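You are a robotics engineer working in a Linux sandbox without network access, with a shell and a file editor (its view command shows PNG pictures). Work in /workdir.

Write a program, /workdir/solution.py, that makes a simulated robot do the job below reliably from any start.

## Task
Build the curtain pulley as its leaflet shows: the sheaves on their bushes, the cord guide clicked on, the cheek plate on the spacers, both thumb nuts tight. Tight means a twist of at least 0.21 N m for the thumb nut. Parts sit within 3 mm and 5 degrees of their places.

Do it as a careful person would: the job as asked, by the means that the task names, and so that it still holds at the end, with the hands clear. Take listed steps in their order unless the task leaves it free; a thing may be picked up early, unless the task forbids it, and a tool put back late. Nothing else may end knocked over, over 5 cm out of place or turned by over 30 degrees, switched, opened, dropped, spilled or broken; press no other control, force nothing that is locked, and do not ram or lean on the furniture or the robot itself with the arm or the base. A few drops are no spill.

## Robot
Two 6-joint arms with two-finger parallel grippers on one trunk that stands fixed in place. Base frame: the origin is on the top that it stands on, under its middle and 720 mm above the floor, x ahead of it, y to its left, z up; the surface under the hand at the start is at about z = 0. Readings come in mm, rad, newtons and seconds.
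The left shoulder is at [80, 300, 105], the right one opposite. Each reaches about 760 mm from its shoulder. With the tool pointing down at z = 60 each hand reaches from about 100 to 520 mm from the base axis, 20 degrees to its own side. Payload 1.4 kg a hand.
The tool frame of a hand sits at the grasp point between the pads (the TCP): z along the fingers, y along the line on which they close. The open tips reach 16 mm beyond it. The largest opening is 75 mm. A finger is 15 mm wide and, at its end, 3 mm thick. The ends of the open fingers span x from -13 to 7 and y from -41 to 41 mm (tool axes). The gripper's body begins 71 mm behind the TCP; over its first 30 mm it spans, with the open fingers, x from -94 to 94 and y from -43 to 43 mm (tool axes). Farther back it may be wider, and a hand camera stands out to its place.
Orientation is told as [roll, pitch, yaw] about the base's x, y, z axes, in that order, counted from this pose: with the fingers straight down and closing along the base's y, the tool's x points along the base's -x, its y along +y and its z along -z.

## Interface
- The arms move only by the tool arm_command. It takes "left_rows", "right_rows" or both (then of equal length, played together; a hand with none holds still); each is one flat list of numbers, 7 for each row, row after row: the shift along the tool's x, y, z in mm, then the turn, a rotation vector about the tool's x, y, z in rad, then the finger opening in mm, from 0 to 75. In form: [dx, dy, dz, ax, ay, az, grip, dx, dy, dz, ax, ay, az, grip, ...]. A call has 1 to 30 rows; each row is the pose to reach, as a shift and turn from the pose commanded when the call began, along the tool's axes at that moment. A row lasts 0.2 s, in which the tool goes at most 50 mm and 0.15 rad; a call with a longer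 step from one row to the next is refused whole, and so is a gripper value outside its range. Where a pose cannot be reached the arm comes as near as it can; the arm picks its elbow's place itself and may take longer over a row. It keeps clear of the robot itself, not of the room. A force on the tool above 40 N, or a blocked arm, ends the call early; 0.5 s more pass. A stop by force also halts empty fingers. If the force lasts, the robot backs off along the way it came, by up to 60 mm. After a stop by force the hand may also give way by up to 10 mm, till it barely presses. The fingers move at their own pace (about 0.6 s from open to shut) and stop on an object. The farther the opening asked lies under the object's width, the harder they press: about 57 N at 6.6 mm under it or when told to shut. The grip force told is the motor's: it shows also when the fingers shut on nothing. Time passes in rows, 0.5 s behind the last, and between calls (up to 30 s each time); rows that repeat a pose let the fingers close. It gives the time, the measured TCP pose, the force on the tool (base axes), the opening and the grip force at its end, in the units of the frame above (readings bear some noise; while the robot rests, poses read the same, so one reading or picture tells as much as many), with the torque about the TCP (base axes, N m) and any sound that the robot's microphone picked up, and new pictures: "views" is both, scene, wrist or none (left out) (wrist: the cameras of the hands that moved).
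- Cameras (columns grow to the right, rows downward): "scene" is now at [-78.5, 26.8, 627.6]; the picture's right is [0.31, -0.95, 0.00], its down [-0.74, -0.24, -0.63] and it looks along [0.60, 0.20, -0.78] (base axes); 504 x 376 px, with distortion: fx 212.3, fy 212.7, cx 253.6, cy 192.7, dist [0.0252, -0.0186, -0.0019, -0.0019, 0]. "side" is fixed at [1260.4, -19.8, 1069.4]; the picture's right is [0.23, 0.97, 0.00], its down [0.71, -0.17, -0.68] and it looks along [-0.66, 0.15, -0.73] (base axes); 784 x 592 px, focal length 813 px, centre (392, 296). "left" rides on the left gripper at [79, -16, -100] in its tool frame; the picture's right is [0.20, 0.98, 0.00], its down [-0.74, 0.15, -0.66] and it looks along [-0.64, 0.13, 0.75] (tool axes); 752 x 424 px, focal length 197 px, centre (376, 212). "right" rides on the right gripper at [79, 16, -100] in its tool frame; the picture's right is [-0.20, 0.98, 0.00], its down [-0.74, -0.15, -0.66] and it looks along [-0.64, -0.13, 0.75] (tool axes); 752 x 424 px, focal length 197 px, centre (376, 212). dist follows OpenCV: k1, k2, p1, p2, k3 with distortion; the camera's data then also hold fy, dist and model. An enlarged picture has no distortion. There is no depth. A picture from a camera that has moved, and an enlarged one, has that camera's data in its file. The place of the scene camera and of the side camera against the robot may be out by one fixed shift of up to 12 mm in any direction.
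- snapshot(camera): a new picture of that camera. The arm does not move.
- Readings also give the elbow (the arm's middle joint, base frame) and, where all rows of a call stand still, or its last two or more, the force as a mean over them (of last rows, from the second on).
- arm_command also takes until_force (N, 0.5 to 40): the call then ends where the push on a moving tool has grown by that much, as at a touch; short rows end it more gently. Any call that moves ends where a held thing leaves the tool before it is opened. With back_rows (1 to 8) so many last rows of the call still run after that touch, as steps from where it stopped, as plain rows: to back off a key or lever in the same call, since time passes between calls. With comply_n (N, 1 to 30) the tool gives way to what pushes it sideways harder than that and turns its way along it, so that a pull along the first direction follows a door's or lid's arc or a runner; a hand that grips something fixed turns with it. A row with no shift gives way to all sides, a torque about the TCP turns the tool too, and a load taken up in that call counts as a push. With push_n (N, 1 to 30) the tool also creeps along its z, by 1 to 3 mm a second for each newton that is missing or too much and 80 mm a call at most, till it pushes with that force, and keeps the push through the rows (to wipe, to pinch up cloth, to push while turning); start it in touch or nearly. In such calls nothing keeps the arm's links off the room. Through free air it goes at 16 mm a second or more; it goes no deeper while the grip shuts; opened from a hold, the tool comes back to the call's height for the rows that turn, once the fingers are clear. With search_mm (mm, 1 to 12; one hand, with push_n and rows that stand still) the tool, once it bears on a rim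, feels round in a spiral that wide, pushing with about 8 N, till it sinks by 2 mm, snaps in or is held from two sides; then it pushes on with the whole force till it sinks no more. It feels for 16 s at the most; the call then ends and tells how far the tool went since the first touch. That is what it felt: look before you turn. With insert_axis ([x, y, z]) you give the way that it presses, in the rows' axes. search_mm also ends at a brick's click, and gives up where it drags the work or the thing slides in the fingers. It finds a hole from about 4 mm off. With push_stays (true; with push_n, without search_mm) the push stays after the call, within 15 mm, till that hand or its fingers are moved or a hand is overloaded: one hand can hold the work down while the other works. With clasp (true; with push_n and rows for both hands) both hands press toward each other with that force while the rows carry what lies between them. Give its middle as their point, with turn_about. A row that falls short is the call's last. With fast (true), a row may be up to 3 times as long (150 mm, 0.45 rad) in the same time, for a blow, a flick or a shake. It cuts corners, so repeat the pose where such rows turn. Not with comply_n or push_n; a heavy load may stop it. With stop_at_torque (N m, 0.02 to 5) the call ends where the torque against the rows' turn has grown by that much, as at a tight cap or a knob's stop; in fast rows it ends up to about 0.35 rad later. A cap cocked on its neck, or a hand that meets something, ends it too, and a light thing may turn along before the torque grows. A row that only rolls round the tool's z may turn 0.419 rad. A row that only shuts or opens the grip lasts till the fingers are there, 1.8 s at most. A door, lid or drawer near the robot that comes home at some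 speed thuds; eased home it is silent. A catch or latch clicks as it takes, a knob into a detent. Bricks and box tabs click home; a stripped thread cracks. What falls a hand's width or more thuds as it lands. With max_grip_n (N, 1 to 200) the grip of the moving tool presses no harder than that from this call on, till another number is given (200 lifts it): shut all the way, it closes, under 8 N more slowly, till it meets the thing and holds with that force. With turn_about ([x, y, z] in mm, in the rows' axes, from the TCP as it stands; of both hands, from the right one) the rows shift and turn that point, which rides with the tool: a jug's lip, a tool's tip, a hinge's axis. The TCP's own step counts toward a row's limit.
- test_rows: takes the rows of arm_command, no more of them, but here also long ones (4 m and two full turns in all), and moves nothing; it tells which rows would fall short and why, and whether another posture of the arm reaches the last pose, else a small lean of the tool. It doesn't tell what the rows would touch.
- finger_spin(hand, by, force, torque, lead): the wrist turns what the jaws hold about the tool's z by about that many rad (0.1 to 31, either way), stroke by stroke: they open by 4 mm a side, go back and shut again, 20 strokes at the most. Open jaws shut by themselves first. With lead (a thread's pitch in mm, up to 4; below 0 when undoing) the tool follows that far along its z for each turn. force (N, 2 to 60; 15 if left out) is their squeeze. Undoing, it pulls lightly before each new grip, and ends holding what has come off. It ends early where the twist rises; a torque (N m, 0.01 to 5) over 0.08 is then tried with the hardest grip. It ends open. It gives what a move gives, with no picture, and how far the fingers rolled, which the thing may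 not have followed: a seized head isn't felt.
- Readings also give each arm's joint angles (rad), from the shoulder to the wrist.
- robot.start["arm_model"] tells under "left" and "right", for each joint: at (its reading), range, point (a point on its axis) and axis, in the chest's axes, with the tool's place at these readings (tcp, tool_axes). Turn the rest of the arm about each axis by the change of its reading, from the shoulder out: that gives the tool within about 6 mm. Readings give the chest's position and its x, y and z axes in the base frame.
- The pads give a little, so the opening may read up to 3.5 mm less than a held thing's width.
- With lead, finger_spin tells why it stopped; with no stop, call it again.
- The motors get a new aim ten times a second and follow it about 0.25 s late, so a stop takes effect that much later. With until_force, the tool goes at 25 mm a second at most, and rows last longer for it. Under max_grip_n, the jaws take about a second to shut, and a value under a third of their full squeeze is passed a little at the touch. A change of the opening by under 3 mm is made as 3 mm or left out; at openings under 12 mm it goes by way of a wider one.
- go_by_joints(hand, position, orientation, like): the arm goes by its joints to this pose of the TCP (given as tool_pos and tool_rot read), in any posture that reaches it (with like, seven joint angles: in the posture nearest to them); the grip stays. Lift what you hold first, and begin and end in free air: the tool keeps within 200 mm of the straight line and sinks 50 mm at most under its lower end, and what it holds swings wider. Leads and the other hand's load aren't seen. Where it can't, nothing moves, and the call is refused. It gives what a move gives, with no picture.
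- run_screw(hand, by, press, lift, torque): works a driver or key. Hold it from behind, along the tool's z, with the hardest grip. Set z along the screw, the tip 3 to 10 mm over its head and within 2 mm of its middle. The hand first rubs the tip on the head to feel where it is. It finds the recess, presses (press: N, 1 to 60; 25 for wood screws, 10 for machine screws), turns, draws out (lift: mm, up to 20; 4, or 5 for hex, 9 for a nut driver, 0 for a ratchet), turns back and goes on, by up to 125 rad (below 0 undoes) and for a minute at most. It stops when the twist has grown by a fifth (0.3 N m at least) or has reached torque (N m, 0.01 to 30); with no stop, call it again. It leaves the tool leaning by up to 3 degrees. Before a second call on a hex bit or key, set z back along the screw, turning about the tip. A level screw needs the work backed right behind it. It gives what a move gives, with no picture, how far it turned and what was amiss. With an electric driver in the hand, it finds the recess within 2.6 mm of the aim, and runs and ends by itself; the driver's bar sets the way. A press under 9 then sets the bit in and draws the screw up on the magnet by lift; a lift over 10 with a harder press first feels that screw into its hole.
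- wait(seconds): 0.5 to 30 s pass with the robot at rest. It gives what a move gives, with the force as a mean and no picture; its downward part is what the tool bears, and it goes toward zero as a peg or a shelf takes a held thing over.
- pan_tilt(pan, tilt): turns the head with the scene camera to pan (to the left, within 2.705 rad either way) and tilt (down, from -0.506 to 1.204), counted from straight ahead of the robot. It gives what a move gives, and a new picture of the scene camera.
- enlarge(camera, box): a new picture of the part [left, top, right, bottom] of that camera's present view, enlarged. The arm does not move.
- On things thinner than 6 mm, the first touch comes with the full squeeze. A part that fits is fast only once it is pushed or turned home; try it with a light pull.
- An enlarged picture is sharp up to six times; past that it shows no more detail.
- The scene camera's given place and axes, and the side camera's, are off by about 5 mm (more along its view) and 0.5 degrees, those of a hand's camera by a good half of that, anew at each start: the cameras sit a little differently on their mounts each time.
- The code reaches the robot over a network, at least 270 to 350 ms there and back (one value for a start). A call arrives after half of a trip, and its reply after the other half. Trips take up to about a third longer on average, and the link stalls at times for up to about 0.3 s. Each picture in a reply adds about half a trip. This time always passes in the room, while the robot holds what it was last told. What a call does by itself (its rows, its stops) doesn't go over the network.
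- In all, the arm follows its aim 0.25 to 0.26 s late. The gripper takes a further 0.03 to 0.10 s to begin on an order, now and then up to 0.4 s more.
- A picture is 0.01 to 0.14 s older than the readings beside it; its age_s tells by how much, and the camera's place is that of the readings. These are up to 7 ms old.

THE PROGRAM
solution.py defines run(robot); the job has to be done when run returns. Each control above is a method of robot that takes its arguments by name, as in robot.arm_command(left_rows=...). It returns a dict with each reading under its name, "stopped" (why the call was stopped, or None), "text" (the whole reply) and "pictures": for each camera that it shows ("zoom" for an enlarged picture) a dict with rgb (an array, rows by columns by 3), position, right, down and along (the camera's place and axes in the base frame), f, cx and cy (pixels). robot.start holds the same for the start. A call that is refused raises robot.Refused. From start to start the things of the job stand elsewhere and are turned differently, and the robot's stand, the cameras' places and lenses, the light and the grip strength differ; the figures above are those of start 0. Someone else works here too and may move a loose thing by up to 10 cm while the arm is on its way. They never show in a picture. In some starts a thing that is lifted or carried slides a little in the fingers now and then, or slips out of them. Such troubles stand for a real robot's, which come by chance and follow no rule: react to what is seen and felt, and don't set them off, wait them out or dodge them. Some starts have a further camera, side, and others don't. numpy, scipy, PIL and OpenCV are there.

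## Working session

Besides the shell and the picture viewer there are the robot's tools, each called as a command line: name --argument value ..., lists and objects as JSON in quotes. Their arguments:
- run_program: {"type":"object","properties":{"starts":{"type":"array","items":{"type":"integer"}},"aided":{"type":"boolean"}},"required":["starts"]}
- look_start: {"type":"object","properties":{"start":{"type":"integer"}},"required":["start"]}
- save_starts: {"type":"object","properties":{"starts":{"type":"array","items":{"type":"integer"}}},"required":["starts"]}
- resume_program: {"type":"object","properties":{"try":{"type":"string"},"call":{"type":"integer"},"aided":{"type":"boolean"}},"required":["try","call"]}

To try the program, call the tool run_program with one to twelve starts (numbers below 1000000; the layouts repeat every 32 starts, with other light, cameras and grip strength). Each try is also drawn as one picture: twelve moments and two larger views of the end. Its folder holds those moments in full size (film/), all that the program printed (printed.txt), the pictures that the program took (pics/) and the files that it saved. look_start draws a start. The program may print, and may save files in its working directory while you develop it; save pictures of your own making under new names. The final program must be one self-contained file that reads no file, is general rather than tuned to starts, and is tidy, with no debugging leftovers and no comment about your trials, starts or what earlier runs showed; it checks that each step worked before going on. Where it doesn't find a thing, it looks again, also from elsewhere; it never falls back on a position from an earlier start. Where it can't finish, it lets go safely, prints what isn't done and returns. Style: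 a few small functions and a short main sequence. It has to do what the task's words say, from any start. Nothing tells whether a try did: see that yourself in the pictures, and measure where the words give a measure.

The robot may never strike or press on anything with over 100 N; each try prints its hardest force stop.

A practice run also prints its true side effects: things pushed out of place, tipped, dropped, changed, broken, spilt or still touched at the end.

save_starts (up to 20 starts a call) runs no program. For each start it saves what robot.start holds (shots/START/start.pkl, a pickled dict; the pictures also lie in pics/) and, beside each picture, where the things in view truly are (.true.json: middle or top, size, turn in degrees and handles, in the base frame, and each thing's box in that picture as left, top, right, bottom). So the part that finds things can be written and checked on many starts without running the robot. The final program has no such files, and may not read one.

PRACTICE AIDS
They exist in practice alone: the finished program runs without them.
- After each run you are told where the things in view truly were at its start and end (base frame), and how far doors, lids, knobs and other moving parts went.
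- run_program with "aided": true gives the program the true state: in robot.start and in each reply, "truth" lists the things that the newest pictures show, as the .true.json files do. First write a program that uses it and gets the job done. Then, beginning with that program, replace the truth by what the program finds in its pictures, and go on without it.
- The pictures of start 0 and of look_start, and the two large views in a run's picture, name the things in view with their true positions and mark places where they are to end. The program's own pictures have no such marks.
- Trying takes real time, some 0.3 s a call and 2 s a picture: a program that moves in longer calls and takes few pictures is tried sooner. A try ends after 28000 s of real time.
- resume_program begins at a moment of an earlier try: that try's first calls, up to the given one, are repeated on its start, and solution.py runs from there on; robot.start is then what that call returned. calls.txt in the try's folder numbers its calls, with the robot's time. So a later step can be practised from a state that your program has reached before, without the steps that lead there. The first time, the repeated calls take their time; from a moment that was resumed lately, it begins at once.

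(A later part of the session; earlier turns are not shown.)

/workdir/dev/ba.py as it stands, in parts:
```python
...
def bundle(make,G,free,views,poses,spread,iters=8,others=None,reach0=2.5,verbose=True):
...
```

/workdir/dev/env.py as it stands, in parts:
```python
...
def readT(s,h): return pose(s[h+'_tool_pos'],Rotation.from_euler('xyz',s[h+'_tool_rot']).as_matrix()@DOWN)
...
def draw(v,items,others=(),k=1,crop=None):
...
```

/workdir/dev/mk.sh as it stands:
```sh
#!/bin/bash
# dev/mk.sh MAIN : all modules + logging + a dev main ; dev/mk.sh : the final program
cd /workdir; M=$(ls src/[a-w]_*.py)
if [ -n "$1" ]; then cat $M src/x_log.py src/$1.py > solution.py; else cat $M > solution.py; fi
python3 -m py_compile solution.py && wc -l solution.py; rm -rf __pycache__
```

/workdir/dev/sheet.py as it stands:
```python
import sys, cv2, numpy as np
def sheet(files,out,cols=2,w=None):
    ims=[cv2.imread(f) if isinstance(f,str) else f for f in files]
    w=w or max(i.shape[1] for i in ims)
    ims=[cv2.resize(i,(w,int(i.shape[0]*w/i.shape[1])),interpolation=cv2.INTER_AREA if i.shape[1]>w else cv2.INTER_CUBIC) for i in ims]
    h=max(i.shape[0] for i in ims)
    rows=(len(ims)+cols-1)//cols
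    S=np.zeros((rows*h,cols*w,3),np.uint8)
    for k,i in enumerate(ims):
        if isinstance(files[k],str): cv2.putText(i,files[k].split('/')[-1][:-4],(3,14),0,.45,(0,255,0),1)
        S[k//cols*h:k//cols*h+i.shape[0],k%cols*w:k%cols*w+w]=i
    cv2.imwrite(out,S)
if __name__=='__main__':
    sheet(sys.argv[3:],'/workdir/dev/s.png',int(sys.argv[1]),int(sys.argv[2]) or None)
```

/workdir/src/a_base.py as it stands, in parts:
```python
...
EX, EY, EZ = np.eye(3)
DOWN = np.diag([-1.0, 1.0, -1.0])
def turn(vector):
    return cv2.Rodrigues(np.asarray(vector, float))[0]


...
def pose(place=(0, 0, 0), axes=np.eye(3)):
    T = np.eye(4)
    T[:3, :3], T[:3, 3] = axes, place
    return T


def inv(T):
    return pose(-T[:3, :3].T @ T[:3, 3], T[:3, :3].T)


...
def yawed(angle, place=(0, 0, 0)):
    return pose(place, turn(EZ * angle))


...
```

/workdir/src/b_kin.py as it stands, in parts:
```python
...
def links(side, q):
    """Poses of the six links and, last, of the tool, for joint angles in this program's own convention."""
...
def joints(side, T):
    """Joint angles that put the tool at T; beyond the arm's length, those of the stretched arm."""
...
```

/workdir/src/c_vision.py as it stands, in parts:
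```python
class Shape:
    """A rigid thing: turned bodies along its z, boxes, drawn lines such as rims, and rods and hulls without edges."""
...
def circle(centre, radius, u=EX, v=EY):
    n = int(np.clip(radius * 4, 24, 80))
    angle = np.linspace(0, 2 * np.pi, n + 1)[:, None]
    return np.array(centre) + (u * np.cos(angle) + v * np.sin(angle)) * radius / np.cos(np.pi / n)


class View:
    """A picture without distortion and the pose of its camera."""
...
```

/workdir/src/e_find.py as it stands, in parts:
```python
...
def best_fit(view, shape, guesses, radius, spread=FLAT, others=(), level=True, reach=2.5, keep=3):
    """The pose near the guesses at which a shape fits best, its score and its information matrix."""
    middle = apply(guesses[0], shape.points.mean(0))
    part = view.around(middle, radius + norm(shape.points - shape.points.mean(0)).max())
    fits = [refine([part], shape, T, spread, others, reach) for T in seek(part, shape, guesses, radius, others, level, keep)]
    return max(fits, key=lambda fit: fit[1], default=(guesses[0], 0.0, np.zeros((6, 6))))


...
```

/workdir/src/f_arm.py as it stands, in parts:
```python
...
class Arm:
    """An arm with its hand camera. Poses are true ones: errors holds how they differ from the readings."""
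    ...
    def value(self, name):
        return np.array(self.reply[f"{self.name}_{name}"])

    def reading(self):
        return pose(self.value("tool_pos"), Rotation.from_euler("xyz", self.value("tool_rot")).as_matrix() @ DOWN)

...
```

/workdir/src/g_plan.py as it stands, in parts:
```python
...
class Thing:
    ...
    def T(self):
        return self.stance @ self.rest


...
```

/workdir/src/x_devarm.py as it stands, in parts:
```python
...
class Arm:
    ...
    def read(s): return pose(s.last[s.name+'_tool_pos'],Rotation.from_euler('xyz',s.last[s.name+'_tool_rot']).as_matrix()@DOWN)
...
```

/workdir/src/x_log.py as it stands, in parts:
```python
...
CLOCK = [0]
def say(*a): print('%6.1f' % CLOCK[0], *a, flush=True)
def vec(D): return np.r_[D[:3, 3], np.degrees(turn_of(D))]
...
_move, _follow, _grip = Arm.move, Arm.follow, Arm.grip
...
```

```bash
cd /workdir && python3 - <<'EOF'
s=open('src/x_log.py').read()
s=s.replace("def say(*a): print('%6.1f' % CLOCK[0], *a, flush=True)","TRACE = open('trace.txt', 'w')\ndef say(*a): print('%6.1f' % CLOCK[0], *a, flush=True, file=TRACE)")
open('src/x_log.py','w').write(s)
EOF
cd runs/011_start1 && ls | tr '\n' ' ' && head -120 printed.txt | cut -c1-150
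```

```text
cal.pkl calls.txt f001_hand_87.jpg f002_frame_30.jpg f003_frame_94.jpg f004_hand_84.jpg f005_frame_94.jpg f006_frame_96.jpg f007_frame_94.jpg f008_frame_96.jpg f009_frame_91.jpg f010_frame_94.jpg f011_frame_96.jpg f012_frame_91.jpg f013_frame_95.jpg f014_frame_94.jpg f015_frame_96.jpg f016_frame_91.jpg f017_frame_95.jpg f018_frame_91.jpg f019_frame_94.jpg f020_frame_96.jpg f021_frame_91.jpg f022_frame_94.jpg f023_frame_91.jpg f024_frame_93.jpg f025_hand_82.jpg f026_frame_94.jpg f027_hand_83.jpg f028_frame_94.jpg f029_frame_75.jpg f030_frame_88.jpg f031_frame_94.jpg f032_frame_88.jpg f033_frame_94.jpg f034_frame_94.jpg f035_frame_88.jpg f036_frame_94.jpg f037_frame_95.jpg f038_frame_94.jpg f039_frame_88.jpg f040_frame_94.jpg f041_frame_94.jpg f042_frame_89.jpg f043_frame_94.jpg f044_frame_88.jpg f045_frame_94.jpg f046_frame_95.jpg f047_frame_89.jpg f048_frame_94.jpg f049_bush_90.jpg f050_bush_87.jpg f051_frame_94.jpg f052_frame_94.jpg f053_bush_89.jpg f054_frame_95.jpg f055_frame_95.jpg f056_bush_92.jpg f057_bush_87.jpg f058_frame_96.jpg f059_frame_96.jpg f060_bush_89.jpg f061_frame_95.jpg f062_frame_95.jpg f063_redsheave_63.jpg f064_redsheave_70.jpg f065_frame_95.jpg f066_frame_95.jpg f067_redsheave_69.jpg f068_frame_97.jpg f069_frame_97.jpg f070_redsheave_68.jpg f071_frame_97.jpg f072_frame_97.jpg f073_redsheave_68.jpg f074_frame_96.jpg f075_frame_96.jpg f076_redsheave_68.jpg f077_frame_96.jpg f078_frame_96.jpg f079_redsheave_69.jpg f080_frame_96.jpg f081_frame_96.jpg film film.png pics printed.txt solution.py    0.0 tune  right
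   9.7    fit hand [1] 0.87 [-1.   -0.43  3.98 -0.16 -0.01  0.03]
   9.7    fit frame [2] 0.30 [ 2.1   1.71 -6.1   0.95 -3.29 -0.42]
   9.7    fit frame [3] 0.94 [12.41 -1.43 -5.41 -1.72 -1.67  5.31]
  19.8    fit hand [4] 0.84 [ 0.11  0.04 -0.03 -0.04  0.1  -0.02]
  19.8    fit frame [5] 0.94 [ 0.02  0.01  0.01 -0.   -0.01  0.01]
  19.8    fit frame [6] 0.96 [ 0.48 -1.98  1.27 -0.54  0.06  0.33]
  24.4    fit frame [7] 0.94 [-0.11  0.06 -0.25 -0.01  0.01 -0.04]
  24.4    fit frame [8] 0.96 [ 0.1  -0.17  0.3  -0.02  0.01  0.05]
  24.4    fit frame [9] 0.91 [-2.67  0.09 -0.99  0.08  0.36 -0.18]
  28.6    fit frame [10] 0.94 [-0.11  0.04 -0.17  0.    0.01 -0.01]
  28.6    fit frame [11] 0.96 [ 0.2  -0.18  0.17 -0.01 -0.02  0.09]
  28.6    fit frame [12] 0.91 [ 0.05  0.23  0.09 -0.    0.03 -0.06]
  28.6    fit frame [13] 0.95 [ 0.21 -1.   -3.25 -0.53  0.25  0.05]
  33.4    fit frame [14] 0.94 [-0.04 -0.03 -0.11  0.01  0.01 -0.01]
  33.4    fit frame [15] 0.96 [ 0.53 -0.27  0.14  0.05 -0.09  0.19]
  33.4    fit frame [16] 0.91 [ 0.22  0.22  0.23 -0.06  0.08 -0.13]
  33.4    fit frame [17] 0.95 [-0.4   0.18 -0.37 -0.04  0.04  0.02]
  33.4    fit frame [18] 0.91 [ 1.11  1.18 -0.2   0.05 -0.02 -0.37]
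  39.7    fit frame [19] 0.94 [-0.41 -0.18  0.03  0.01  0.07  0.06]
  39.7    fit frame [20] 0.96 [ 0.55 -0.39  0.15  0.06 -0.1   0.23]
  39.7    fit frame [21] 0.91 [ 0.11  0.05  0.46 -0.05  0.08 -0.07]
  39.7    fit frame [22] 0.94 [-0.33 -0.22 -0.62 -0.08  0.02  0.06]
  39.7    fit frame [23] 0.91 [ 0.77  0.77 -0.18  0.02 -0.   -0.27]
  39.7    fit frame [24] 0.93 [ 0.68 -0.98 -0.07 -0.16  0.04 -0.06]
  39.7 [ -0.69   0.44  -0.37  -6.68  -1.03   7.68 -16.36  -4.35   1.31  -0.5   -0.28  -0.1    0.06   0.22   0.01  -0.15   0.31   0.02] [ 0.46  1.77 -3
  39.7 tune  left
  58.3    fit hand [25] 0.82 [-4.59  3.59  1.53  0.01  0.1   0.06]
  58.3    fit frame [26] 0.94 [-4.47  0.12  3.11 -0.55  0.55  0.09]
  62.2    fit hand [27] 0.83 [ 0.1   0.01 -0.1   0.03  0.09  0.07]
  62.2    fit frame [28] 0.94 [-0.09  0.28 -0.07  0.07  0.04  0.09]
  62.2    fit frame [29] 0.75 [ 0.88  3.71  3.29  1.61 -1.15  0.07]
  62.2    fit frame [30] 0.88 [ 0.86  3.31  4.53 -0.08  0.03  1.  ]
  67.3    fit frame [31] 0.94 [-0.03 -0.11 -0.03 -0.01  0.02 -0.05]
  67.3    fit frame [32] 0.88 [-0.04  0.05  0.01  0.   -0.02  0.04]
  67.3    fit frame [33] 0.94 [-0.54  1.87  1.07  0.04  0.02  0.18]
  71.2    fit frame [34] 0.94 [ 0.26 -0.51 -0.   -0.03 -0.03 -0.11]
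  71.2    fit frame [35] 0.88 [-0.04  0.12 -0.04 -0.01  0.01  0.01]
  71.2    fit frame [36] 0.94 [-0.38  0.59  0.04  0.03  0.01  0.12]
  71.2    fit frame [37] 0.95 [ 2.42 -1.22 -0.71 -0.24 -0.03 -0.22]
  76.0    fit frame [38] 0.94 [-0.01 -0.7   0.12 -0.04 -0.02 -0.1 ]
  76.0    fit frame [39] 0.88 [-0.08  0.12  0.02  0.03 -0.05  0.08]
  76.0    fit frame [40] 0.94 [-0.66  0.74  0.02  0.02  0.05  0.14]
  76.0    fit frame [41] 0.94 [ 0.58 -0.38 -0.42 -0.04  0.03 -0.1 ]
  76.0    fit frame [42] 0.89 [-1.25 -0.16 -0.25 -0.22 -0.3  -0.07]
  80.2    fit frame [43] 0.94 [ 0.01 -0.91  0.33  0.    0.   -0.09]
  80.2    fit frame [44] 0.88 [-0.28  0.01 -0.13 -0.03 -0.1   0.08]
  80.2    fit frame [45] 0.94 [-0.4   0.81 -0.03  0.08  0.1   0.12]
  80.2    fit frame [46] 0.95 [ 0.85 -0.17 -0.63 -0.02  0.11 -0.05]
  80.2    fit frame [47] 0.89 [-0.35 -0.07 -0.02 -0.07 -0.07 -0.05]
  80.2    fit frame [48] 0.94 [-0.46  0.24  0.14 -0.01  0.12 -0.04]
  80.2 [ 0.77  1.81 -1.09 -1.36  2.15  0.77 -4.61  1.6  -1.81  1.03 -1.94  0.11  0.02 -0.04  0.26  0.05  0.42  0.01] [-2.8  -3.4  -4.45 -0.2   0.08 -0
  80.2 plan bush 1.5442117959317236
  80.2 pick  left bush  
  87.5    fit bush [49] 0.90 [ 0.07 -1.45  0.28 -0.33 -0.46 -0.  ]
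  89.2    move [206.1 -71.5  46.2] off [-0.1 -0.4 -0. ] [0.  0.1 0.3] F [-0.1 -0.1  0.4] gap 36.0
  90.3    move [206.1 -71.5  32.2] off [-0.2  1.  -1.8] [ 0.1  0.  -0.1] F [ 1.2 -1.3  0.5] gap 36.0
  92.4    move [206.1 -71.5  24.2] off [ 0.1  0.3 -0.2] [-0.2 -0.1 -0. ] F [ 1.2 -1.3  0. ] gap 36.0
  94.2    grip 16.5 52.4
  95.3    move [206.1 -71.5  59.2] off [-0.   0.1 -5.2] [0.3 0.4 0.1] F [ 0.6 -3.6 -0.2] gap 16.5
  95.3 insert  left bush ('bush', (-41.0, 0, 8.0)) 
 100.4    fit bush [50] 0.87 [ 0.12  0.14 -0.81 -0.3  -0.28 -0.02]
 100.4    fit frame [51, 52] 0.94 [-1.42  1.5   0.29 -0.03  0.05  0.19]
 105.9    move [363.6  14.   71.9] off [-0.3 -1.5  0.3] [-0.   0.  -0.1] F [-2.   1.7 -0.6] gap 16.5
 105.9    fit bush [53] 0.89 [ 0.02 -0.02 -0.02 -0.08 -0.   -0.  ]
 105.9    fit frame [54, 55] 0.95 [ 0.02  0.02 -0.09 -0.24 -0.02  0.05]
 111.3    move [362.3  12.6  66.5] off [ 1.  -0.8  1.6] [-0.3 -0.2  0.1] F [ 0.5 -0.2  0.3] gap 16.5
 111.3 press left  6
 112.6    move [363.3  11.8  60.1] off [-1.6  0.4  0.6] [ 0.1  0.1 -0.1] F [ 1.7 -1.4  0.3] gap 16.5
 113.8    move [361.7  12.2  56. ] off [0.8 0.5 0.1] [-0.  -0.   0.1] F [ 0.6 -0.6 -0.1] gap 16.5
 113.8   press -> -1.3740633880058368 cpu 0
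 113.8 press left  25
 115.1    move [362.4  12.7  48.1] off [-0.8 -0.8  0.2] [ 0.   0.  -0.1] F [0.1 0.5 2.3] gap 16.5
 116.4    move [361.6  11.9  40.2] off [ 0.3  0.7 -0.7] [-0.  -0.   0.1] F [-0.1 -1.1  0.4] gap 16.5
 117.6    move [362.   12.7  31.5] off [ 0.1 -0.3  1.1] [-0.1 -0.1 -0. ] F [-0.3  0.2 -0.8] gap 16.5
 118.7    move [362.   12.4  30. ] off [0.2 0.  0.4] [-0.   0.   0.1] F [ 0.3 -0.1  1.4] gap 16.5
 118.7   press -> -1.120647939404389 cpu 0
 118.7 let_go left 55
 122.5    move [362.6  12.2  85.3] off [ 0.7 -1.3  1. ] [0.1 0.1 0.2] F [ 1.   1.  -0.8] gap 26.5
 122.5 plan bush 1.433814880368333
 122.5 pick  right bush  
 145.3    fit bush [56] 0.92 [ 0.2  -1.96 -0.12 -0.43 -0.28  0.01]
 147.1    move [ 398.2 -183.    45.8] off [0.6 1.3 0.1] [ 0.1 -0.2  0. ] F [ 0.3 -0.4  0.7] gap 36.0
 148.1    move [ 398.2 -183.    31.8] off [-0.5  0.8  0.2] [-0.1  0.2  0. ] F [2.  0.1 0.5] gap 36.0
 149.2    move [ 398.2 -183.    23.8] off [ 0.5 -0.7 -0.2] [-0.  -0.1  0. ] F [ 1.4 -0.1  0.9] gap 36.0
 150.6    grip 16.8 53.3
 151.7    move [ 398.2 -183.    58.8] off [-1.2 -0.9 -5.9] [-0.2  0.7  0.1] F [-1.1 -0.3 -1.6] gap 16.8
 151.7 insert  right bush ('bush', (41.0, 0, 8.0)) 
 157.2    fit bush [57] 0.87 [ 0.71 -0.16 -0.71 -0.18 -0.3   0.  ]
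 157.2    fit frame [58, 59] 0.96 [-0.53 -0.14  0.67  0.01  0.06  0.14]
 162.7    move [360.9 -72.4  72.4] off [-0.4  0.4 -0.5] [-0.1  0.1 -0. ] F [0.6 0.8 0.4] gap 16.8
 162.7    fit bush [60] 0.89 [ 0.01 -0.01 -0.03 -0.02  0.02 -0.  ]
 162.7    fit frame [61, 62] 0.95 [ 0.13 -0.3   0.1  -0.07 -0.    0.11]
 168.2    move [360.8 -73.   66.9] off [ 0.4 -0.1 -0.4] [0.  0.1 0.4] F [-0.5 -0.1 -0.1] gap 16.8
 168.2 press right  6
 169.4    move [361.2 -73.1  58.5] off [0.  0.3 2.6] [ 0.2 -0.2 -0.1] F [2.4 1.6 0.3] gap 16.8
 170.7    move [361.2 -72.9  56.4] off [ 0.2 -0.2 -0. ] [-0.  -0.2 -0. ] F [-0.2  0.3  0.1] gap 16.8
 170.7   press -> -1.5157869078902522 cpu 0
 170.7 press right  25
 172.0    move [361.4 -73.1  48.4] off [-0.2  0.1  0.2] [-0.   0.1  0. ] F [-0.7 -0.2 -0.9] gap 16.8
 173.2    move [361.3 -73.   40.6] off [0.1 0.2 0.5] [ 0.  -0.1 -0. ] F [-0.8  0.1  0.9] gap 16.8
 174.5    move [361.4 -72.9  33.1] off [ 0.1  0.  -1. ] [0. 0. 0.] F [-0.3  0.1  0.3] gap 16.8
 174.5   press -> 0.16324456640900564 cpu 0
 174.5 let_go right 55
 177.2    move [361.6 -72.6  86.5] off [-0.3 -0.8 -3.5] [-0.3  0.4 -0. ] F [-1.8 -1.4 -1. ] gap 26.8
 177.2 plan red sheave 3.7352247649934305
 177.2 pick  right red sheave  
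 184.2    fit red sheave [63] 0.63 [ 2.09 -2.54  0.36  0.44 -0.11  0.  ]
 186.1    move [ 489.9 -240.6   41. ] off [-0.2 -0.9 -0.9] [-0.   0.3 -0. ] F [0.5 1.  1.3] gap 74.8
 187.1    move [ 489.9 -240.6   27. ] off [ 1.6 -0.6 -0.7] [-0.1 -0.1  0.1] F [ 4.6 -0.1  0.3] gap 74.8
 188.2    move [ 489.9 -240.6   19. ] off [ 0.3 -0.5  0.6] [ 0.  -0.1 -0.2] F [0.5 0.5 0.6] gap 74.8
 190.3    grip 56.0 52.8
 191.4    move [ 489.9 -240.6   54. ] off [-1.8 -0.1 -5.1] [-0.   0.3  0.1] F [-0.3 -0.1 -0.6] gap 56.0
 191.4 insert  right red sheave ('red sheave', (-41.0, 0, 11)) 
 194.5    fit red sheave [64] 0.70 [-0.88 -0.08  1.59 -0.46 -0.12  0.  ]
 194.5    fit frame [65, 66] 0.95 [ 0.89  0.87  0.09  0.01  0.06 -0.2 ]
 199.9    move [359.5   7.4  56.3] off [ 0.4 -0.4  0.9] [ 0.1  0.2 -0.3] F [-2.2 -3.6 -2.3] gap 56.0
 199.9    fit red sheave [67] 0.69 [ 0.03 -0.   -0.04 -0.02 -0.01  0.02]
 199.9    fit frame [68, 69] 0.97 [ 0.72  1.02  0.21  0.12  0.03 -0.17]
 204.3    move [359.6   7.6  51.4] off [-0.   0.1 -0.2] [-0.  -0.   0.1] F [ 0.1  0.2 -0.1] gap 56.0
```

```bash
cd /workdir/runs/011_start1 && python3 ../../dev/sheet.py 3 660 f049* f053* f054* f063* f067* f068* f069* f079* f001*
```

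```text
(no output)
```

View /workdir/dev/s.png

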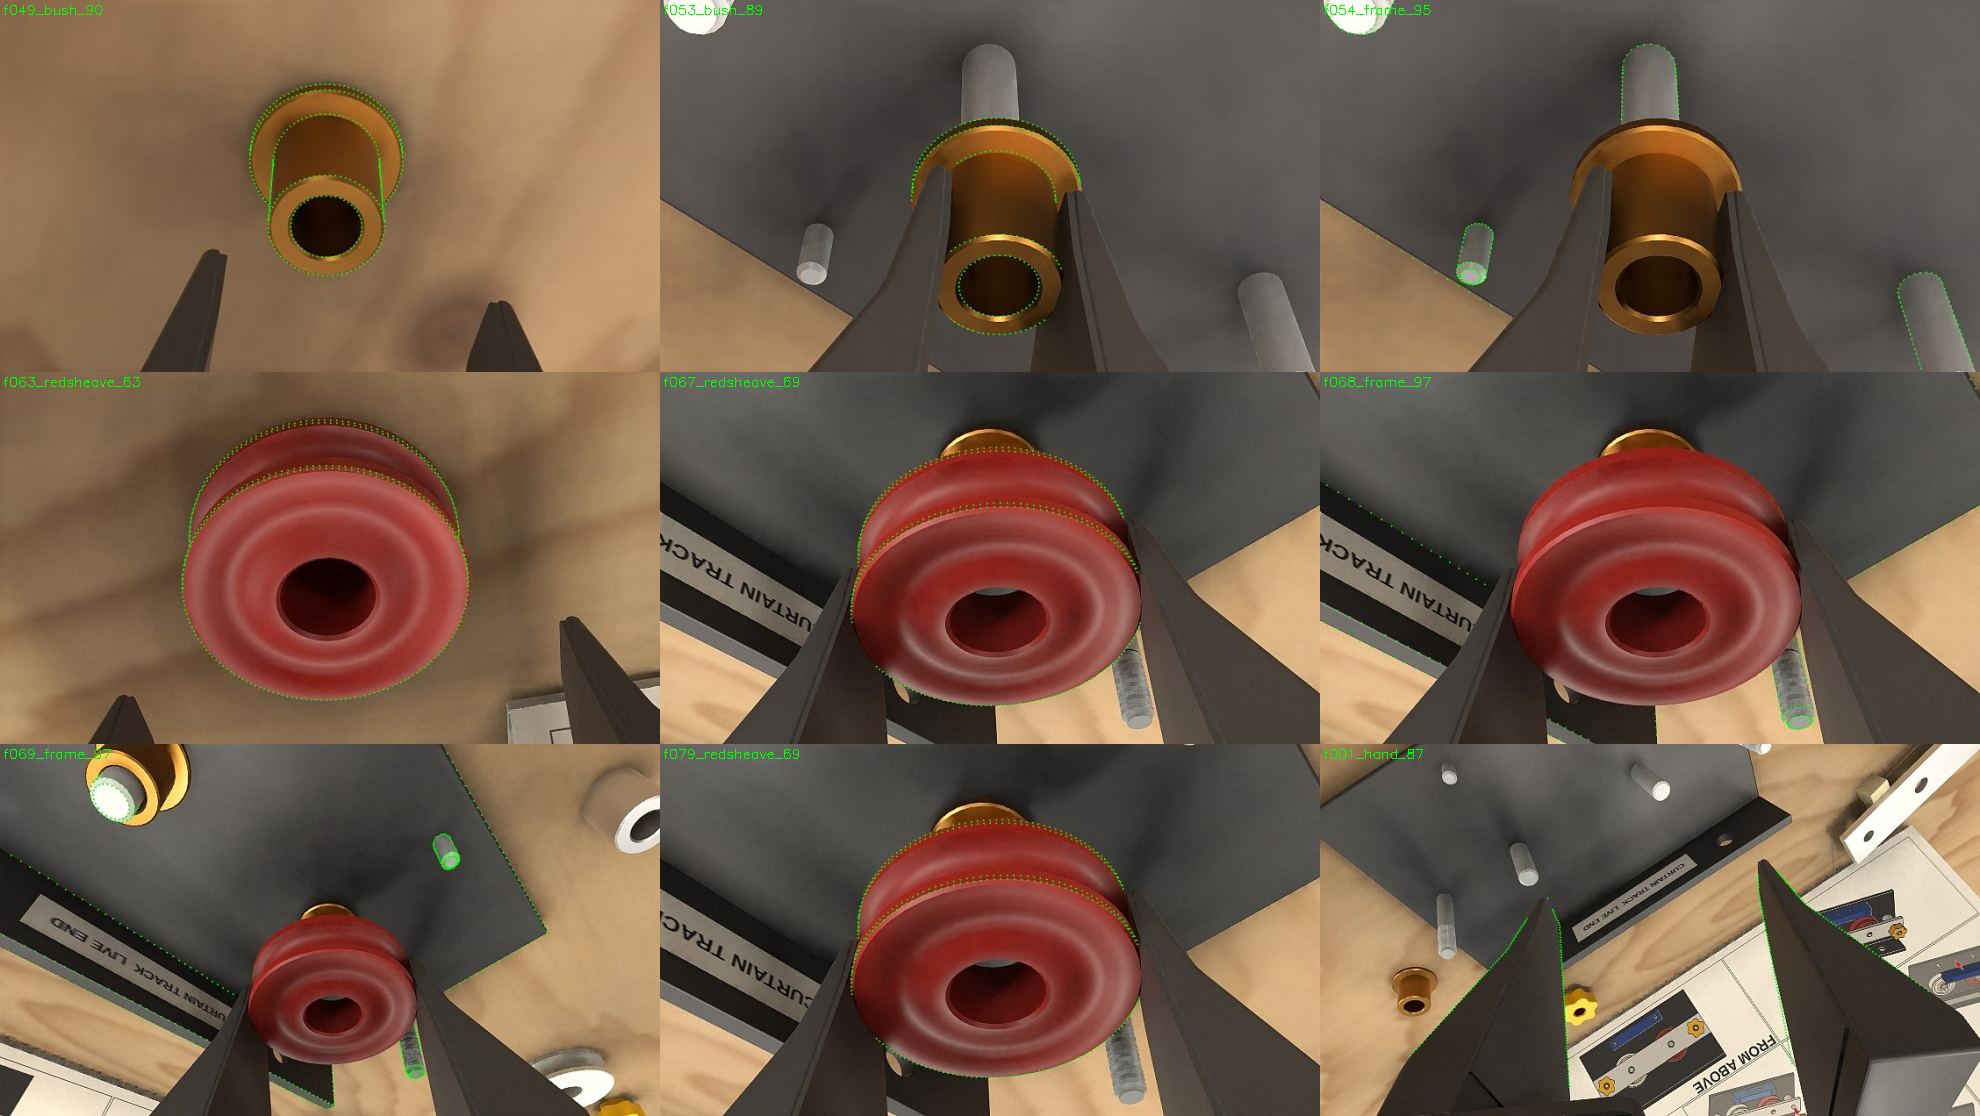

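```bash
cd /workdir && cat > src/x_jit.py <<'EOF'
def run(robot):
    R=Arm(robot,'right'); _move(R,pose((350,-100,90),turn(EZ*.5)@DOWN)); _move(R,pose((350,-100,80),turn(EZ*.5)@DOWN))
    A=R.reading()[:3,:3]
    def rel(*ds,**kw):
        R.reply=robot.arm_command(right_rows=[float(x) for d in ds for x in (*(A.T@np.array(d,float)),0,0,0,75)],**kw); return R.reading()[:3,3]
    def series(tag,moves):
        p0=R.reading()[:3,3]; c=np.zeros(3); out=[]
        for m in moves: c=c+m[-1]; out.append(rel(*m)-p0-c)
        say(tag); say(np.array(out).T)
    series('zero',[[(0,0,0)]]*5)
    series('x .3',[[(.3,0,0)]]*12)
    series('y .3',[[(0,.3,0)]]*12)
    series('z -1',[[(0,0,-1)]]*12)
    series('cycle',[[(0,0,6),(0,0,6),(0,0,3),(0,0,0)]]*10)
    series('slowcycle',[[(0,0,4),(0,0,4)]+[(0,0,z) for z in np.arange(3.5,-.1,-.5)]+[(0,0,0)]*2]*10)
    series('dither',[[(r*np.cos(k*1.6),r*np.sin(k*1.6),0) for k,r in enumerate(np.linspace(2,0,10))]]*8)
EOF
dev/mk.sh x_jit; ls runs/011_start1/pics | tail -30 | tr '\n' ' '; cat runs/011_start1/pics/$(ls runs/011_start1/pics | grep json | tail -1)
```

```text
975 solution.py
104_zoom.json 104_zoom.png 105_zoom.json 105_zoom.png 121_zoom.json 121_zoom.png 129_zoom.json 129_zoom.png 130_zoom.json 130_zoom.png 136_zoom.json 136_zoom.png 137_zoom.json 137_zoom.png 148_zoom.json 148_zoom.png 149_zoom.json 149_zoom.png 154_zoom.json 154_zoom.png 155_zoom.json 155_zoom.png 168_zoom.json 168_zoom.png 169_zoom.json 169_zoom.png 174_zoom.json 174_zoom.png 175_zoom.json 175_zoom.png {"position": [314.1, -75.5, 148.7], "right": [-0.7987, 0.6007, 0.0354], "down": [0.4284, 0.5265, 0.7342], "along": [0.4224, 0.6016, -0.6779], "f": 443.9, "cx": 380.5, "cy": 329.1, "age_s": 0.04}
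```

run_program --starts '[1]' --aided true

```text
start 1: the program ran to its end; ended at 118 s after 71 calls; force stops 0; side effects: cp frame is still touched; picture: runs/012_start1/film.png
truly, at the start (base frame, mm): bronze bush middle [400.0, -181.0, 12.0], turned -150.0 degrees; red sheave wheel middle [491.0, -238.0, 9.0], turned -179.0 degrees; spacer sleeve middle [252.0, 368.0, 12.0], turned 77.0 degrees; bronze bush middle [208.0, -73.0, 12.0], turned -90.0 degrees; white sheave wheel middle [329.0, 215.0, 9.0], turned -19.0 degrees; spacer sleeve middle [256.0, 43.0, 12.0], turned 79.0 degrees; cheek plate middle [473.0, 244.0, 19.0], turned -71.0 degrees; thumb nut middle [311.0, 296.0, 9.0], turned 111.0 degrees; thumb nut middle [496.0, -115.0, 9.0], turned 20.0 degrees; cord guide middle [246.0, -288.0, 9.0], turned 141.0 degrees; batten rest middle [473.0, 244.0, 8.0], turned -71.0 degrees; pulley frame middle [359.0, -30.0, 29.0], turned -90.0 degrees; curtain pulley leaflet middle [640.0, 9.0, 133.0], turned -90.0 degrees
truly, at the end (base frame, mm): bronze bush middle [400.0, -181.0, 12.0], turned -150.0 degrees; red sheave wheel middle [491.0, -238.0, 9.0], turned -179.0 degrees; spacer sleeve middle [252.0, 368.0, 12.0], turned 77.0 degrees; bronze bush middle [208.0, -73.0, 12.0], turned -90.0 degrees; white sheave wheel middle [329.0, 215.0, 9.0], turned -19.0 degrees; spacer sleeve middle [256.0, 43.0, 12.0], turned 79.0 degrees; cheek plate middle [473.0, 244.0, 19.0], turned -71.0 degrees; thumb nut middle [311.0, 296.0, 9.0], turned 111.0 degrees; thumb nut middle [496.0, -115.0, 9.0], turned 20.0 degrees; cord guide middle [246.0, -288.0, 9.0], turned 141.0 degrees; pulley frame middle [359.0, -30.0, 29.0],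 turned -90.0 degrees; batten rest middle [473.0, 244.0, 8.0], turned -71.0 degrees; curtain pulley leaflet middle [640.0, 9.0, 133.0], turned -90.0 degrees
```

```bash
cd /workdir && cat $(ls -d runs/* | tail -1)/trace.txt
```

```text
   2.8 zero
   2.8 [[ 0.1  0.   0.   0.   0. ]
 [-0.1 -0.1 -0.1 -0.1 -0.1]
 [ 0.   0.   0.   0.   0. ]]
   2.8 x .3
   2.8 [[-0.3 -0.4 -0.7 -1.  -0.1 -1.  -1.2 -1.4 -0.5 -0.8 -1.1 -1.3]
 [ 0.1 -0.1 -0.1 -0.1 -0.1  0.6  0.5  0.5  0.7  0.7  0.7  0.8]
 [ 0.   0.   0.   0.   0.5  0.8  0.8  0.8  0.3  0.3  0.3  0.1]]
   2.8 y .3
   2.8 [[ 0.   0.   0.9  0.7  0.7  0.4  0.5  1.1  1.2  0.8  0.9  0.6]
 [-0.2 -0.5 -0.6  0.2 -0.1 -0.1 -0.4 -0.2 -0.5 -0.3 -0.6 -0.2]
 [ 0.   0.   0.   0.5  0.5  0.5  0.6  0.1  0.1  0.   0.1  0.1]]
   2.8 z -1
   2.8 [[0.  0.2 0.8 0.8 0.2 0.3 0.3 0.4 0.4 0.4 0.4 0.3]
 [0.  0.2 0.4 0.4 0.5 0.4 0.4 0.8 0.8 0.8 0.8 0.8]
 [1.  1.1 0.9 2.  1.4 1.3 2.3 2.7 3.7 4.6 5.6 6.5]]
   2.8 cycle
   2.8 [[ 0.1  0.4 -0.6 -0.7 -0.7 -0.8 -1.  -0.9 -0.8 -0.3]
 [-0.1 -0.5 -0.9 -1.2 -1.2 -1.6 -1.3 -1.6 -1.4 -1.1]
 [ 0.  -0.1  0.1  0.   0.  -0.2 -0.2 -0.1 -0.2 -0.2]]
   2.8 slowcycle
   2.8 [[ 0.   0.   0.  -0.1 -0.2 -0.2 -0.2 -0.2 -0.2 -0.2]
 [-0.1 -0.1 -0.1  0.   0.4  0.4  0.4  0.3  0.3  0.3]
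 [ 0.   0.   0.   0.   0.   0.   0.   0.   0.   0. ]]
   2.8 dither
   2.8 [[ 0.2  0.2  0.3  0.1  0.3  0.3  0.1  0.1]
 [-0.3 -0.2 -0.3 -0.1 -0.3 -0.3 -0.1 -0.1]
 [ 0.   0.   0.   0.   0.   0.   0.  -0.1]]
```

```bash
cd /workdir && sed -i 's/(350,-100,90)/(350,-100,130)/; s/(350,-100,80)/(350,-100,120)/' src/x_jit.py && cat >> src/x_jit.py <<'EOF'
    series('ditherx',[[(.3+r*np.cos(k*1.6),r*np.sin(k*1.6),0) for k,r in enumerate(np.linspace(2,0,6))]]*10)
    series('down3',[[(0,0,3)]*1]*8)
    series('down3',[[(0,0,-3)]*1]*8)
    series('down3slow',[[(0,0,z) for z in (-.5,-1,-1.5,-2,-2.5,-3)]*1]*8)
    for k in range(12):
        rel((.3,0,0)); say(R.value('joint angles')*1000)
EOF
dev/mk.sh x_jit
```

```text
981 solution.py
```

run_program --starts '[1]'

```text
start 1: the program ran to its end; ended at 185 s after 117 calls; force stops 0; side effects: none; picture: runs/013_start1/film.png
truly, at the start (base frame, mm): bronze bush middle [400.0, -181.0, 12.0], turned -150.0 degrees; red sheave wheel middle [491.0, -238.0, 9.0], turned -179.0 degrees; spacer sleeve middle [252.0, 368.0, 12.0], turned 77.0 degrees; bronze bush middle [208.0, -73.0, 12.0], turned -90.0 degrees; white sheave wheel middle [329.0, 215.0, 9.0], turned -19.0 degrees; spacer sleeve middle [256.0, 43.0, 12.0], turned 79.0 degrees; cheek plate middle [473.0, 244.0, 19.0], turned -71.0 degrees; thumb nut middle [311.0, 296.0, 9.0], turned 111.0 degrees; thumb nut middle [496.0, -115.0, 9.0], turned 20.0 degrees; cord guide middle [246.0, -288.0, 9.0], turned 141.0 degrees; batten rest middle [473.0, 244.0, 8.0], turned -71.0 degrees; pulley frame middle [359.0, -30.0, 29.0], turned -90.0 degrees; curtain pulley leaflet middle [640.0, 9.0, 133.0], turned -90.0 degrees
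truly, at the end (base frame, mm): bronze bush middle [400.0, -181.0, 12.0], turned -150.0 degrees; red sheave wheel middle [491.0, -238.0, 9.0], turned -179.0 degrees; spacer sleeve middle [252.0, 368.0, 12.0], turned 77.0 degrees; bronze bush middle [208.0, -73.0, 12.0], turned -90.0 degrees; white sheave wheel middle [329.0, 215.0, 9.0], turned -19.0 degrees; spacer sleeve middle [256.0, 43.0, 12.0], turned 79.0 degrees; cheek plate middle [473.0, 244.0, 19.0], turned -71.0 degrees; thumb nut middle [311.0, 296.0, 9.0], turned 111.0 degrees; thumb nut middle [496.0, -115.0, 9.0], turned 20.0 degrees; cord guide middle [246.0, -288.0, 9.0], turned 141.0 degrees; pulley frame middle [359.0, -30.0, 29.0], turned -90.0 degrees; batten rest middle [473.0, 244.0, 8.0], turned -71.0 degrees; curtain pulley leaflet middle [640.0, 9.0, 133.0], turned -90.0 degrees
```

```bash
cd /workdir && cat $(ls -d runs/* | tail -1)/trace.txt
```

```text
   2.8 zero
   2.8 [[-0.1 -0.2 -0.2 -0.2 -0.2]
 [ 0.7  0.7  0.7  0.7  0.7]
 [ 0.3  0.2  0.2  0.2  0.2]]
   2.8 x .3
   2.8 [[-0.3 -0.6 -0.9 -1.3 -1.6 -1.5 -1.5 -1.7 -0.7 -1.  -1.3 -1.4]
 [ 0.   0.   0.  -0.1 -0.1  0.4  0.6  0.6  0.8  0.9  0.9  1.4]
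 [ 0.  -0.1 -0.1 -1.1 -1.  -1.3 -0.9 -0.9 -1.2 -1.2 -1.2 -0.5]]
   2.8 y .3
   2.8 [[ 0.   0.3  0.3  0.4  0.1  0.1  0.2  0.8  0.7  0.7  0.7  0.5]
 [-0.3 -0.4 -0.6 -0.9 -0.6 -0.9 -1.2 -0.7 -0.6 -0.9 -1.2 -1.1]
 [ 0.  -0.4 -0.4 -0.3 -0.4 -0.3 -0.3 -0.9  0.2  0.2  0.2  0.1]]
   2.8 z -1
   2.8 [[ 0.1  0.3  0.7  0.2  0.3  0.  -0.2  0.1 -0.7 -0.3  0.  -0.2]
 [ 0.5  0.5  0.   0.   0.5 -0.1  0.5  0.3  0.2  0.6  0.   0.1]
 [ 0.9  0.9  0.2 -0.8 -0.6 -1.7 -1.1 -1.3 -2.5 -1.7 -1.2 -1.5]]
   2.8 cycle
   2.8 [[ 0.   0.1  0.1  0.  -0.3 -0.3  0.4  0.2 -0.1 -0.1]
 [ 0.1  0.3  0.2  0.4  0.6  0.4  0.9  0.4  0.3  0.7]
 [ 0.5  0.8  0.6  1.   0.7  0.5  1.5  0.8  0.7  1.2]]
   2.8 slowcycle
   2.8 [[ 0.2 -0.1 -0.3  0.1  0.1  0.1  0.  -0.2  0.3  0.1]
 [-0.4 -0.4 -0.9 -0.3 -0.2 -0.2  0.  -0.4 -0.1  0.1]
 [-0.3 -0.9 -0.6  0.1  0.   0.3  0.6 -1.1 -0.6  0.4]]
   2.8 dither
   2.8 [[-0.4 -0.5  0.   0.   0.4 -0.2 -0.5  0.1]
 [-0.4 -0.5 -0.4 -0.1  0.  -0.6 -0.7 -0.4]
 [-1.7 -2.2 -1.6 -2.5 -0.9 -1.7 -1.5 -1.5]]
   2.8 ditherx
   2.8 [[-0.9 -0.7 -1.  -0.5 -0.7 -1.2 -0.8 -0.3  0.2 -0.1]
 [-0.1  0.2  0.   0.4  0.4  0.2  0.7  0.8  0.8  0.5]
 [-0.6  0.1 -0.7  0.  -0.5 -0.3 -0.8 -0.3  0.9  0.4]]
   2.8 down3
   2.8 [[-0.6 -0.3 -0.4 -0.6 -0.3 -0.8  0.  -0.4]
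 [-0.5  0.4  0.4  0.1  0.1  0.3  0.3 -0.2]
 [-1.3 -0.8 -1.1 -1.3 -0.6 -0.8  0.3 -1. ]]
   2.8 down3
   2.8 [[0.7 0.3 0.3 0.7 0.2 0.4 0.5 0.1]
 [0.6 0.7 0.1 0.7 0.2 0.2 0.7 0.9]
 [2.7 1.6 1.9 1.3 0.7 0.6 0.5 0.3]]
   2.8 down3slow
   2.8 [[ 0.6 -0.1 -0.1 -0.1  0.1  0.2  0.   0.3]
 [-0.2 -0.9 -0.5 -1.  -0.9 -0.5 -0.4 -0.4]
 [ 0.6 -0.2  0.  -0.6 -0.2  0.5  0.5  1. ]]
   2.8 [ 595.  525.    0. 1321. 1300. 1573.   98.]
   2.8 [ 595.  525.    0. 1321. 1300. 1573.   98.]
   2.8 [ 595.  525.    0. 1321. 1300. 1573.   98.]
   2.8 [ 595.  525.    0. 1319. 1302. 1573.   98.]
   2.8 [ 593.  527.    0. 1318. 1302. 1573.   96.]
   2.8 [ 593.  527.    0. 1318. 1302. 1573.   96.]
   2.8 [ 593.  527.    0. 1318. 1302. 1573.   96.]
   2.8 [ 593.  529.    0. 1316. 1302. 1573.   96.]
   2.8 [ 593.  531.    0. 1311. 1304. 1573.   96.]
   2.8 [ 593.  531.    0. 1311. 1304. 1573.   96.]
   2.8 [ 593.  531.    0. 1311. 1304. 1573.   96.]
   2.8 [ 593.  536.    0. 1306. 1304. 1573.   96.]
```

```bash
cd /workdir/dev && cat > geo5.py <<'EOF'
from ba import *
import json
def pic(run,n):
    d=json.load(open(f'../runs/{run}/pics/{n:03d}_zoom.json')); d['rgb']=cv2.imread(f'../runs/{run}/pics/{n:03d}_zoom.png')[:,:,::-1].copy(); return d
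if __name__=='__main__':
    a=pic('011_start1',129)['rgb'][:,:,::-1]; b=pic('011_start1',121)['rgb'][:,:,::-1]
    L=pickle.load(open('../runs/007_start1/log.pkl','rb')); W=[e['pic']['rgb'][:,:,::-1] for e in L if e['tag']=='white sheave wheel']
    g=lambda im:(255*(im/255.)**.7).astype(np.uint8)
    sheet([g(a[50:400,190:580]),g(b[40:390,180:570]),W[0][40:390,180:570],W[3][40:390,180:570]],'s.png',2,900)
EOF
python3 geo5.py
```

```text
(no output)
```

View /workdir/dev/s.png

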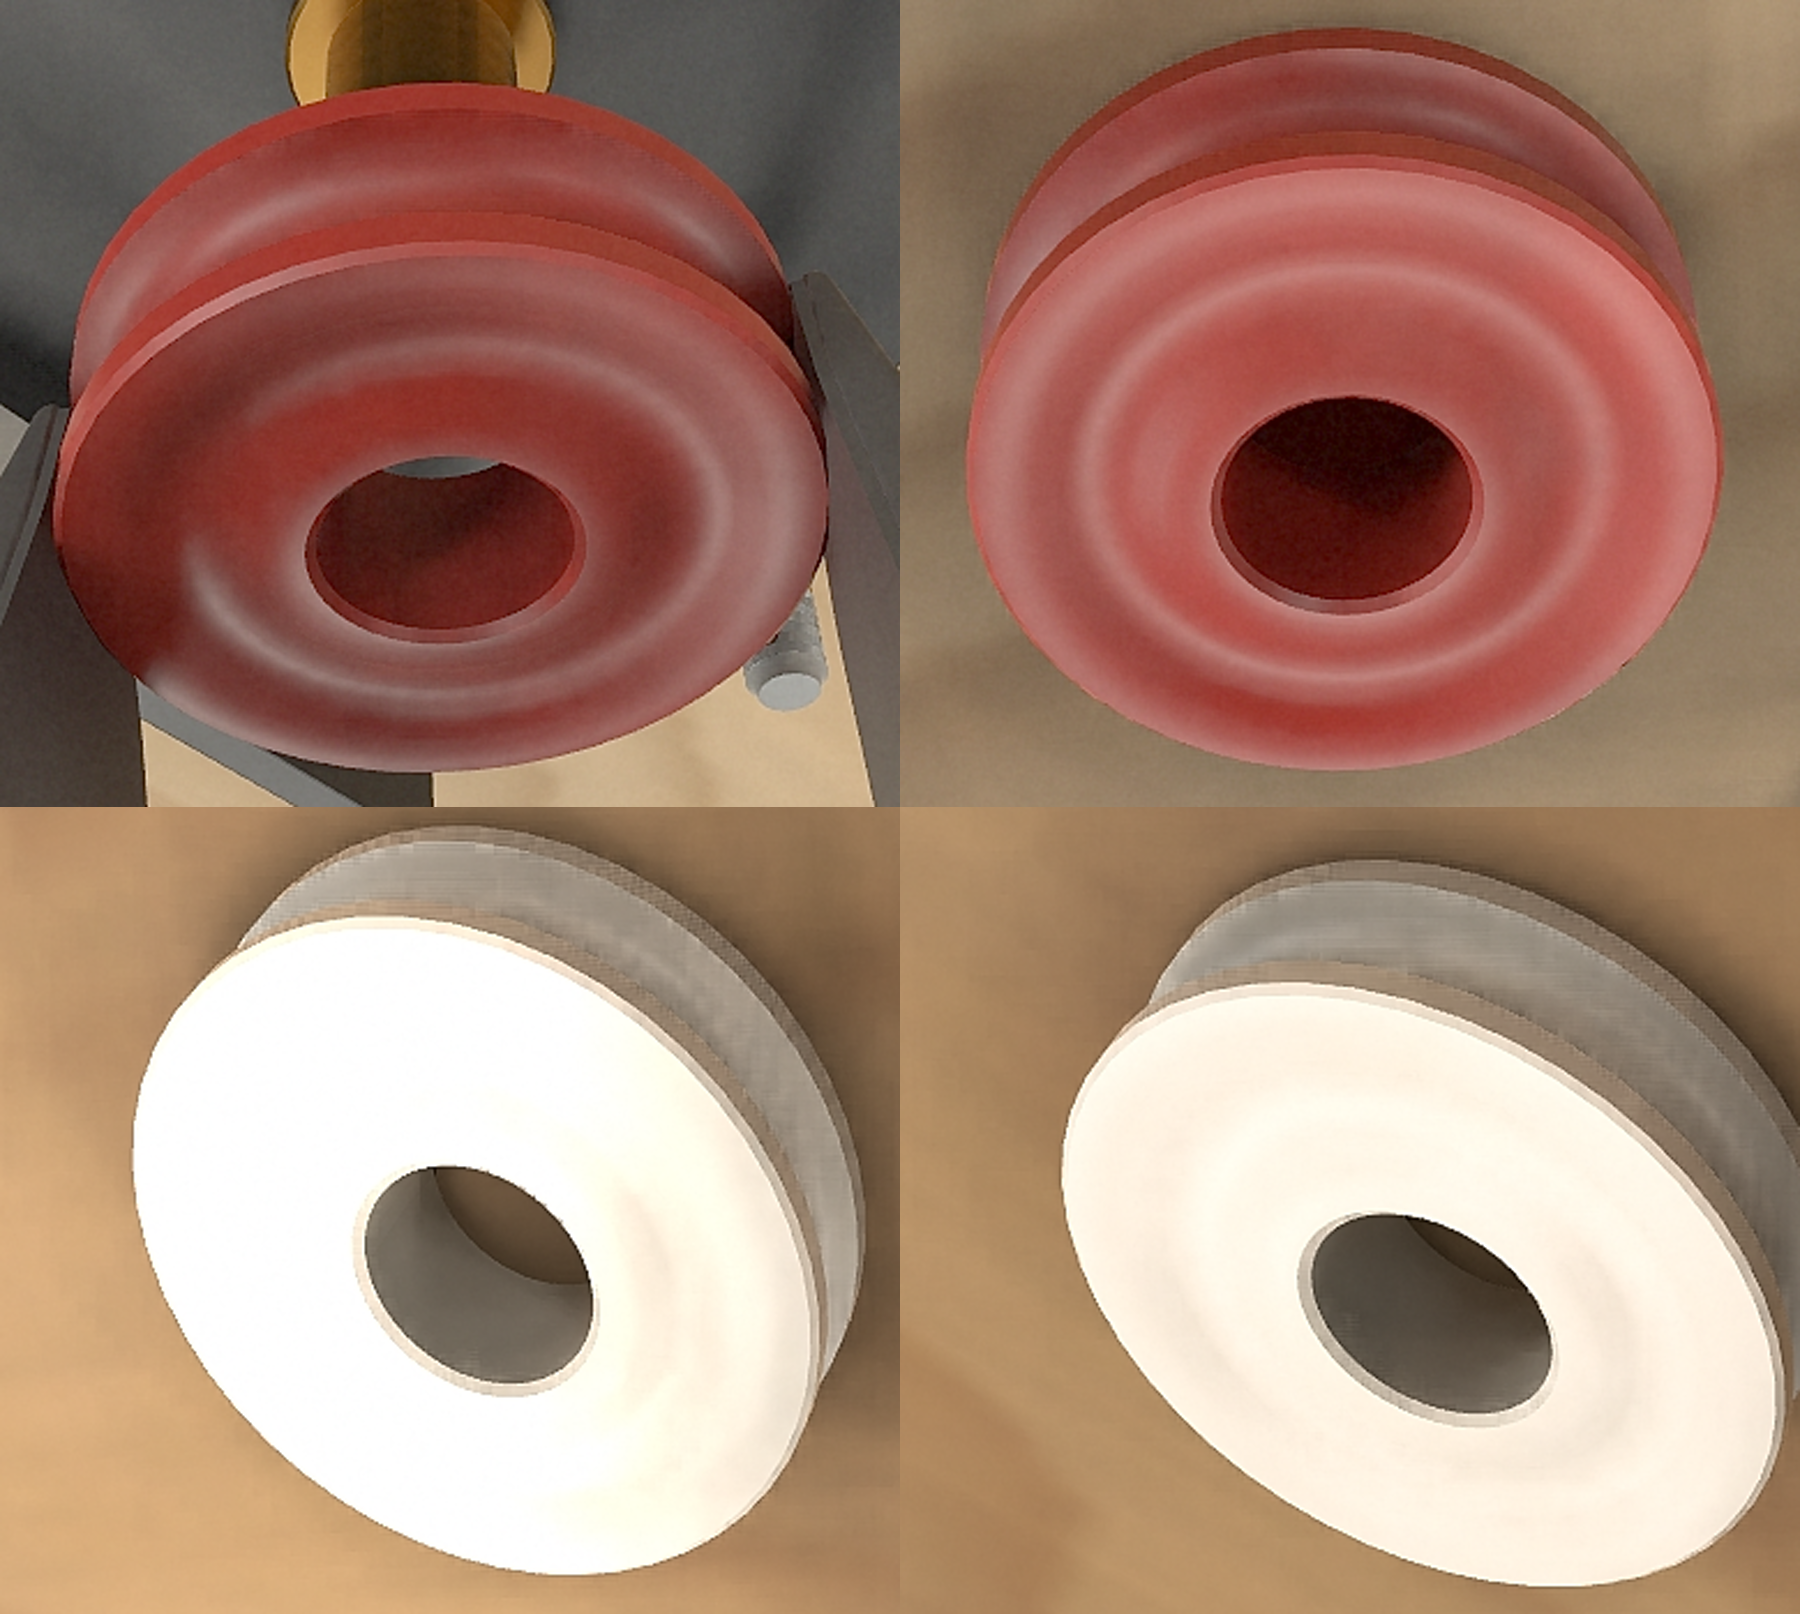

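```bash
cd /workdir/dev && cat > geo6.py <<'EOF'
from geo5 import *
X=pickle.load(open('cal1.pkl','rb')); L=pickle.load(open('../runs/007_start1/log.pkl','rb'))
def cam(x,side,q,M):
    B=pose((60,300*side,0)); x=x.reshape(3,6)
    return B@pose(x[2,:3],turn(x[2,3:]/100))@inv(B)@links(side,q+x[0]/100)[-1]@M@pose(x[1,:3],turn(x[1,3:]/100))
def qm(e,v):
    side=1 if e['cam']=='left' else -1; Tr=readT(e['state'],e['cam']); return side,joints(side,Tr),inv(Tr)@v.told
def views(names,shape):
    V=[];PP=[]
    for e in L:
        if e['tag'] not in names: continue
        v=View(e['pic']); v.camera=cam(X[e['cam']],*qm(e,v)); t=e['truth']
        T=pose(t['centre'],turn(EZ*np.radians(t['yaw']))@turn(EX*np.radians(t['tilt'])))@pose((0,0,-t['size'][2]/2))
        gs=[T@yawed(a) for a in (np.arange(6)*np.pi/18 if 'nut' in e['tag'] else [0])]
        U,s,_=best_fit(v,shape,gs,8,[5,5,5,.01,.01,.1]); V.append(v);PP.append(U)
    return V,PP
if __name__=='__main__':
    make=lambda g:Shape([((0,0),[(g['r'],g['z0']),(g['r'],g['z1'])]),((0,0),[(g['r'],g['z2']),(g['r'],g['z3']),(g['rt'],18)])],lines=[circle((0,0,18),g['ho']),circle((0,0,g['zi']),g['hi'])],rods=[(0,0,22,1,17)],step=.8)
    G=dict(r=28.5,z0=.8,z1=3.2,z2=14.8,z3=17.2,rt=27.7,ho=10.3,hi=9.5,zi=17.95)
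    V,PP=views(['red sheave wheel','white sheave wheel'],make(G))
    G,PP=bundle(make,G,['z0','z1','z2','z3','rt','ho'],V,PP,[1,1,1,.005,.005,.05],reach0=.8,iters=10)
    print(np.array([U[:3,3] for U in PP]).T)
    sheet([draw(V[i],[(make(G),PP[i])],k=2.5,crop=1.1) for i in(0,3,6,9)],'s.png',2,800)
EOF
python3 geo6.py
```

```text
score 0.911 {'r': 28.5, 'z0': 0.54, 'z1': 3.44, 'z2': 14.45, 'z3': 17.35, 'rt': 27.9, 'ho': 10.36, 'hi': 9.5, 'zi': 17.95}
[[ 492.324  492.326  492.149  492.607  492.304  492.386  328.813  329.333  330.458  328.834  328.791  328.763]
 [-239.279 -239.531 -238.211 -240.122 -239.654 -238.365  216.323  214.851  216.576  216.454  215.675  214.422]
 [   0.583    0.749    0.669    0.519    0.29     0.206    0.487    0.271    0.589    0.166    0.154    0.617]]
```

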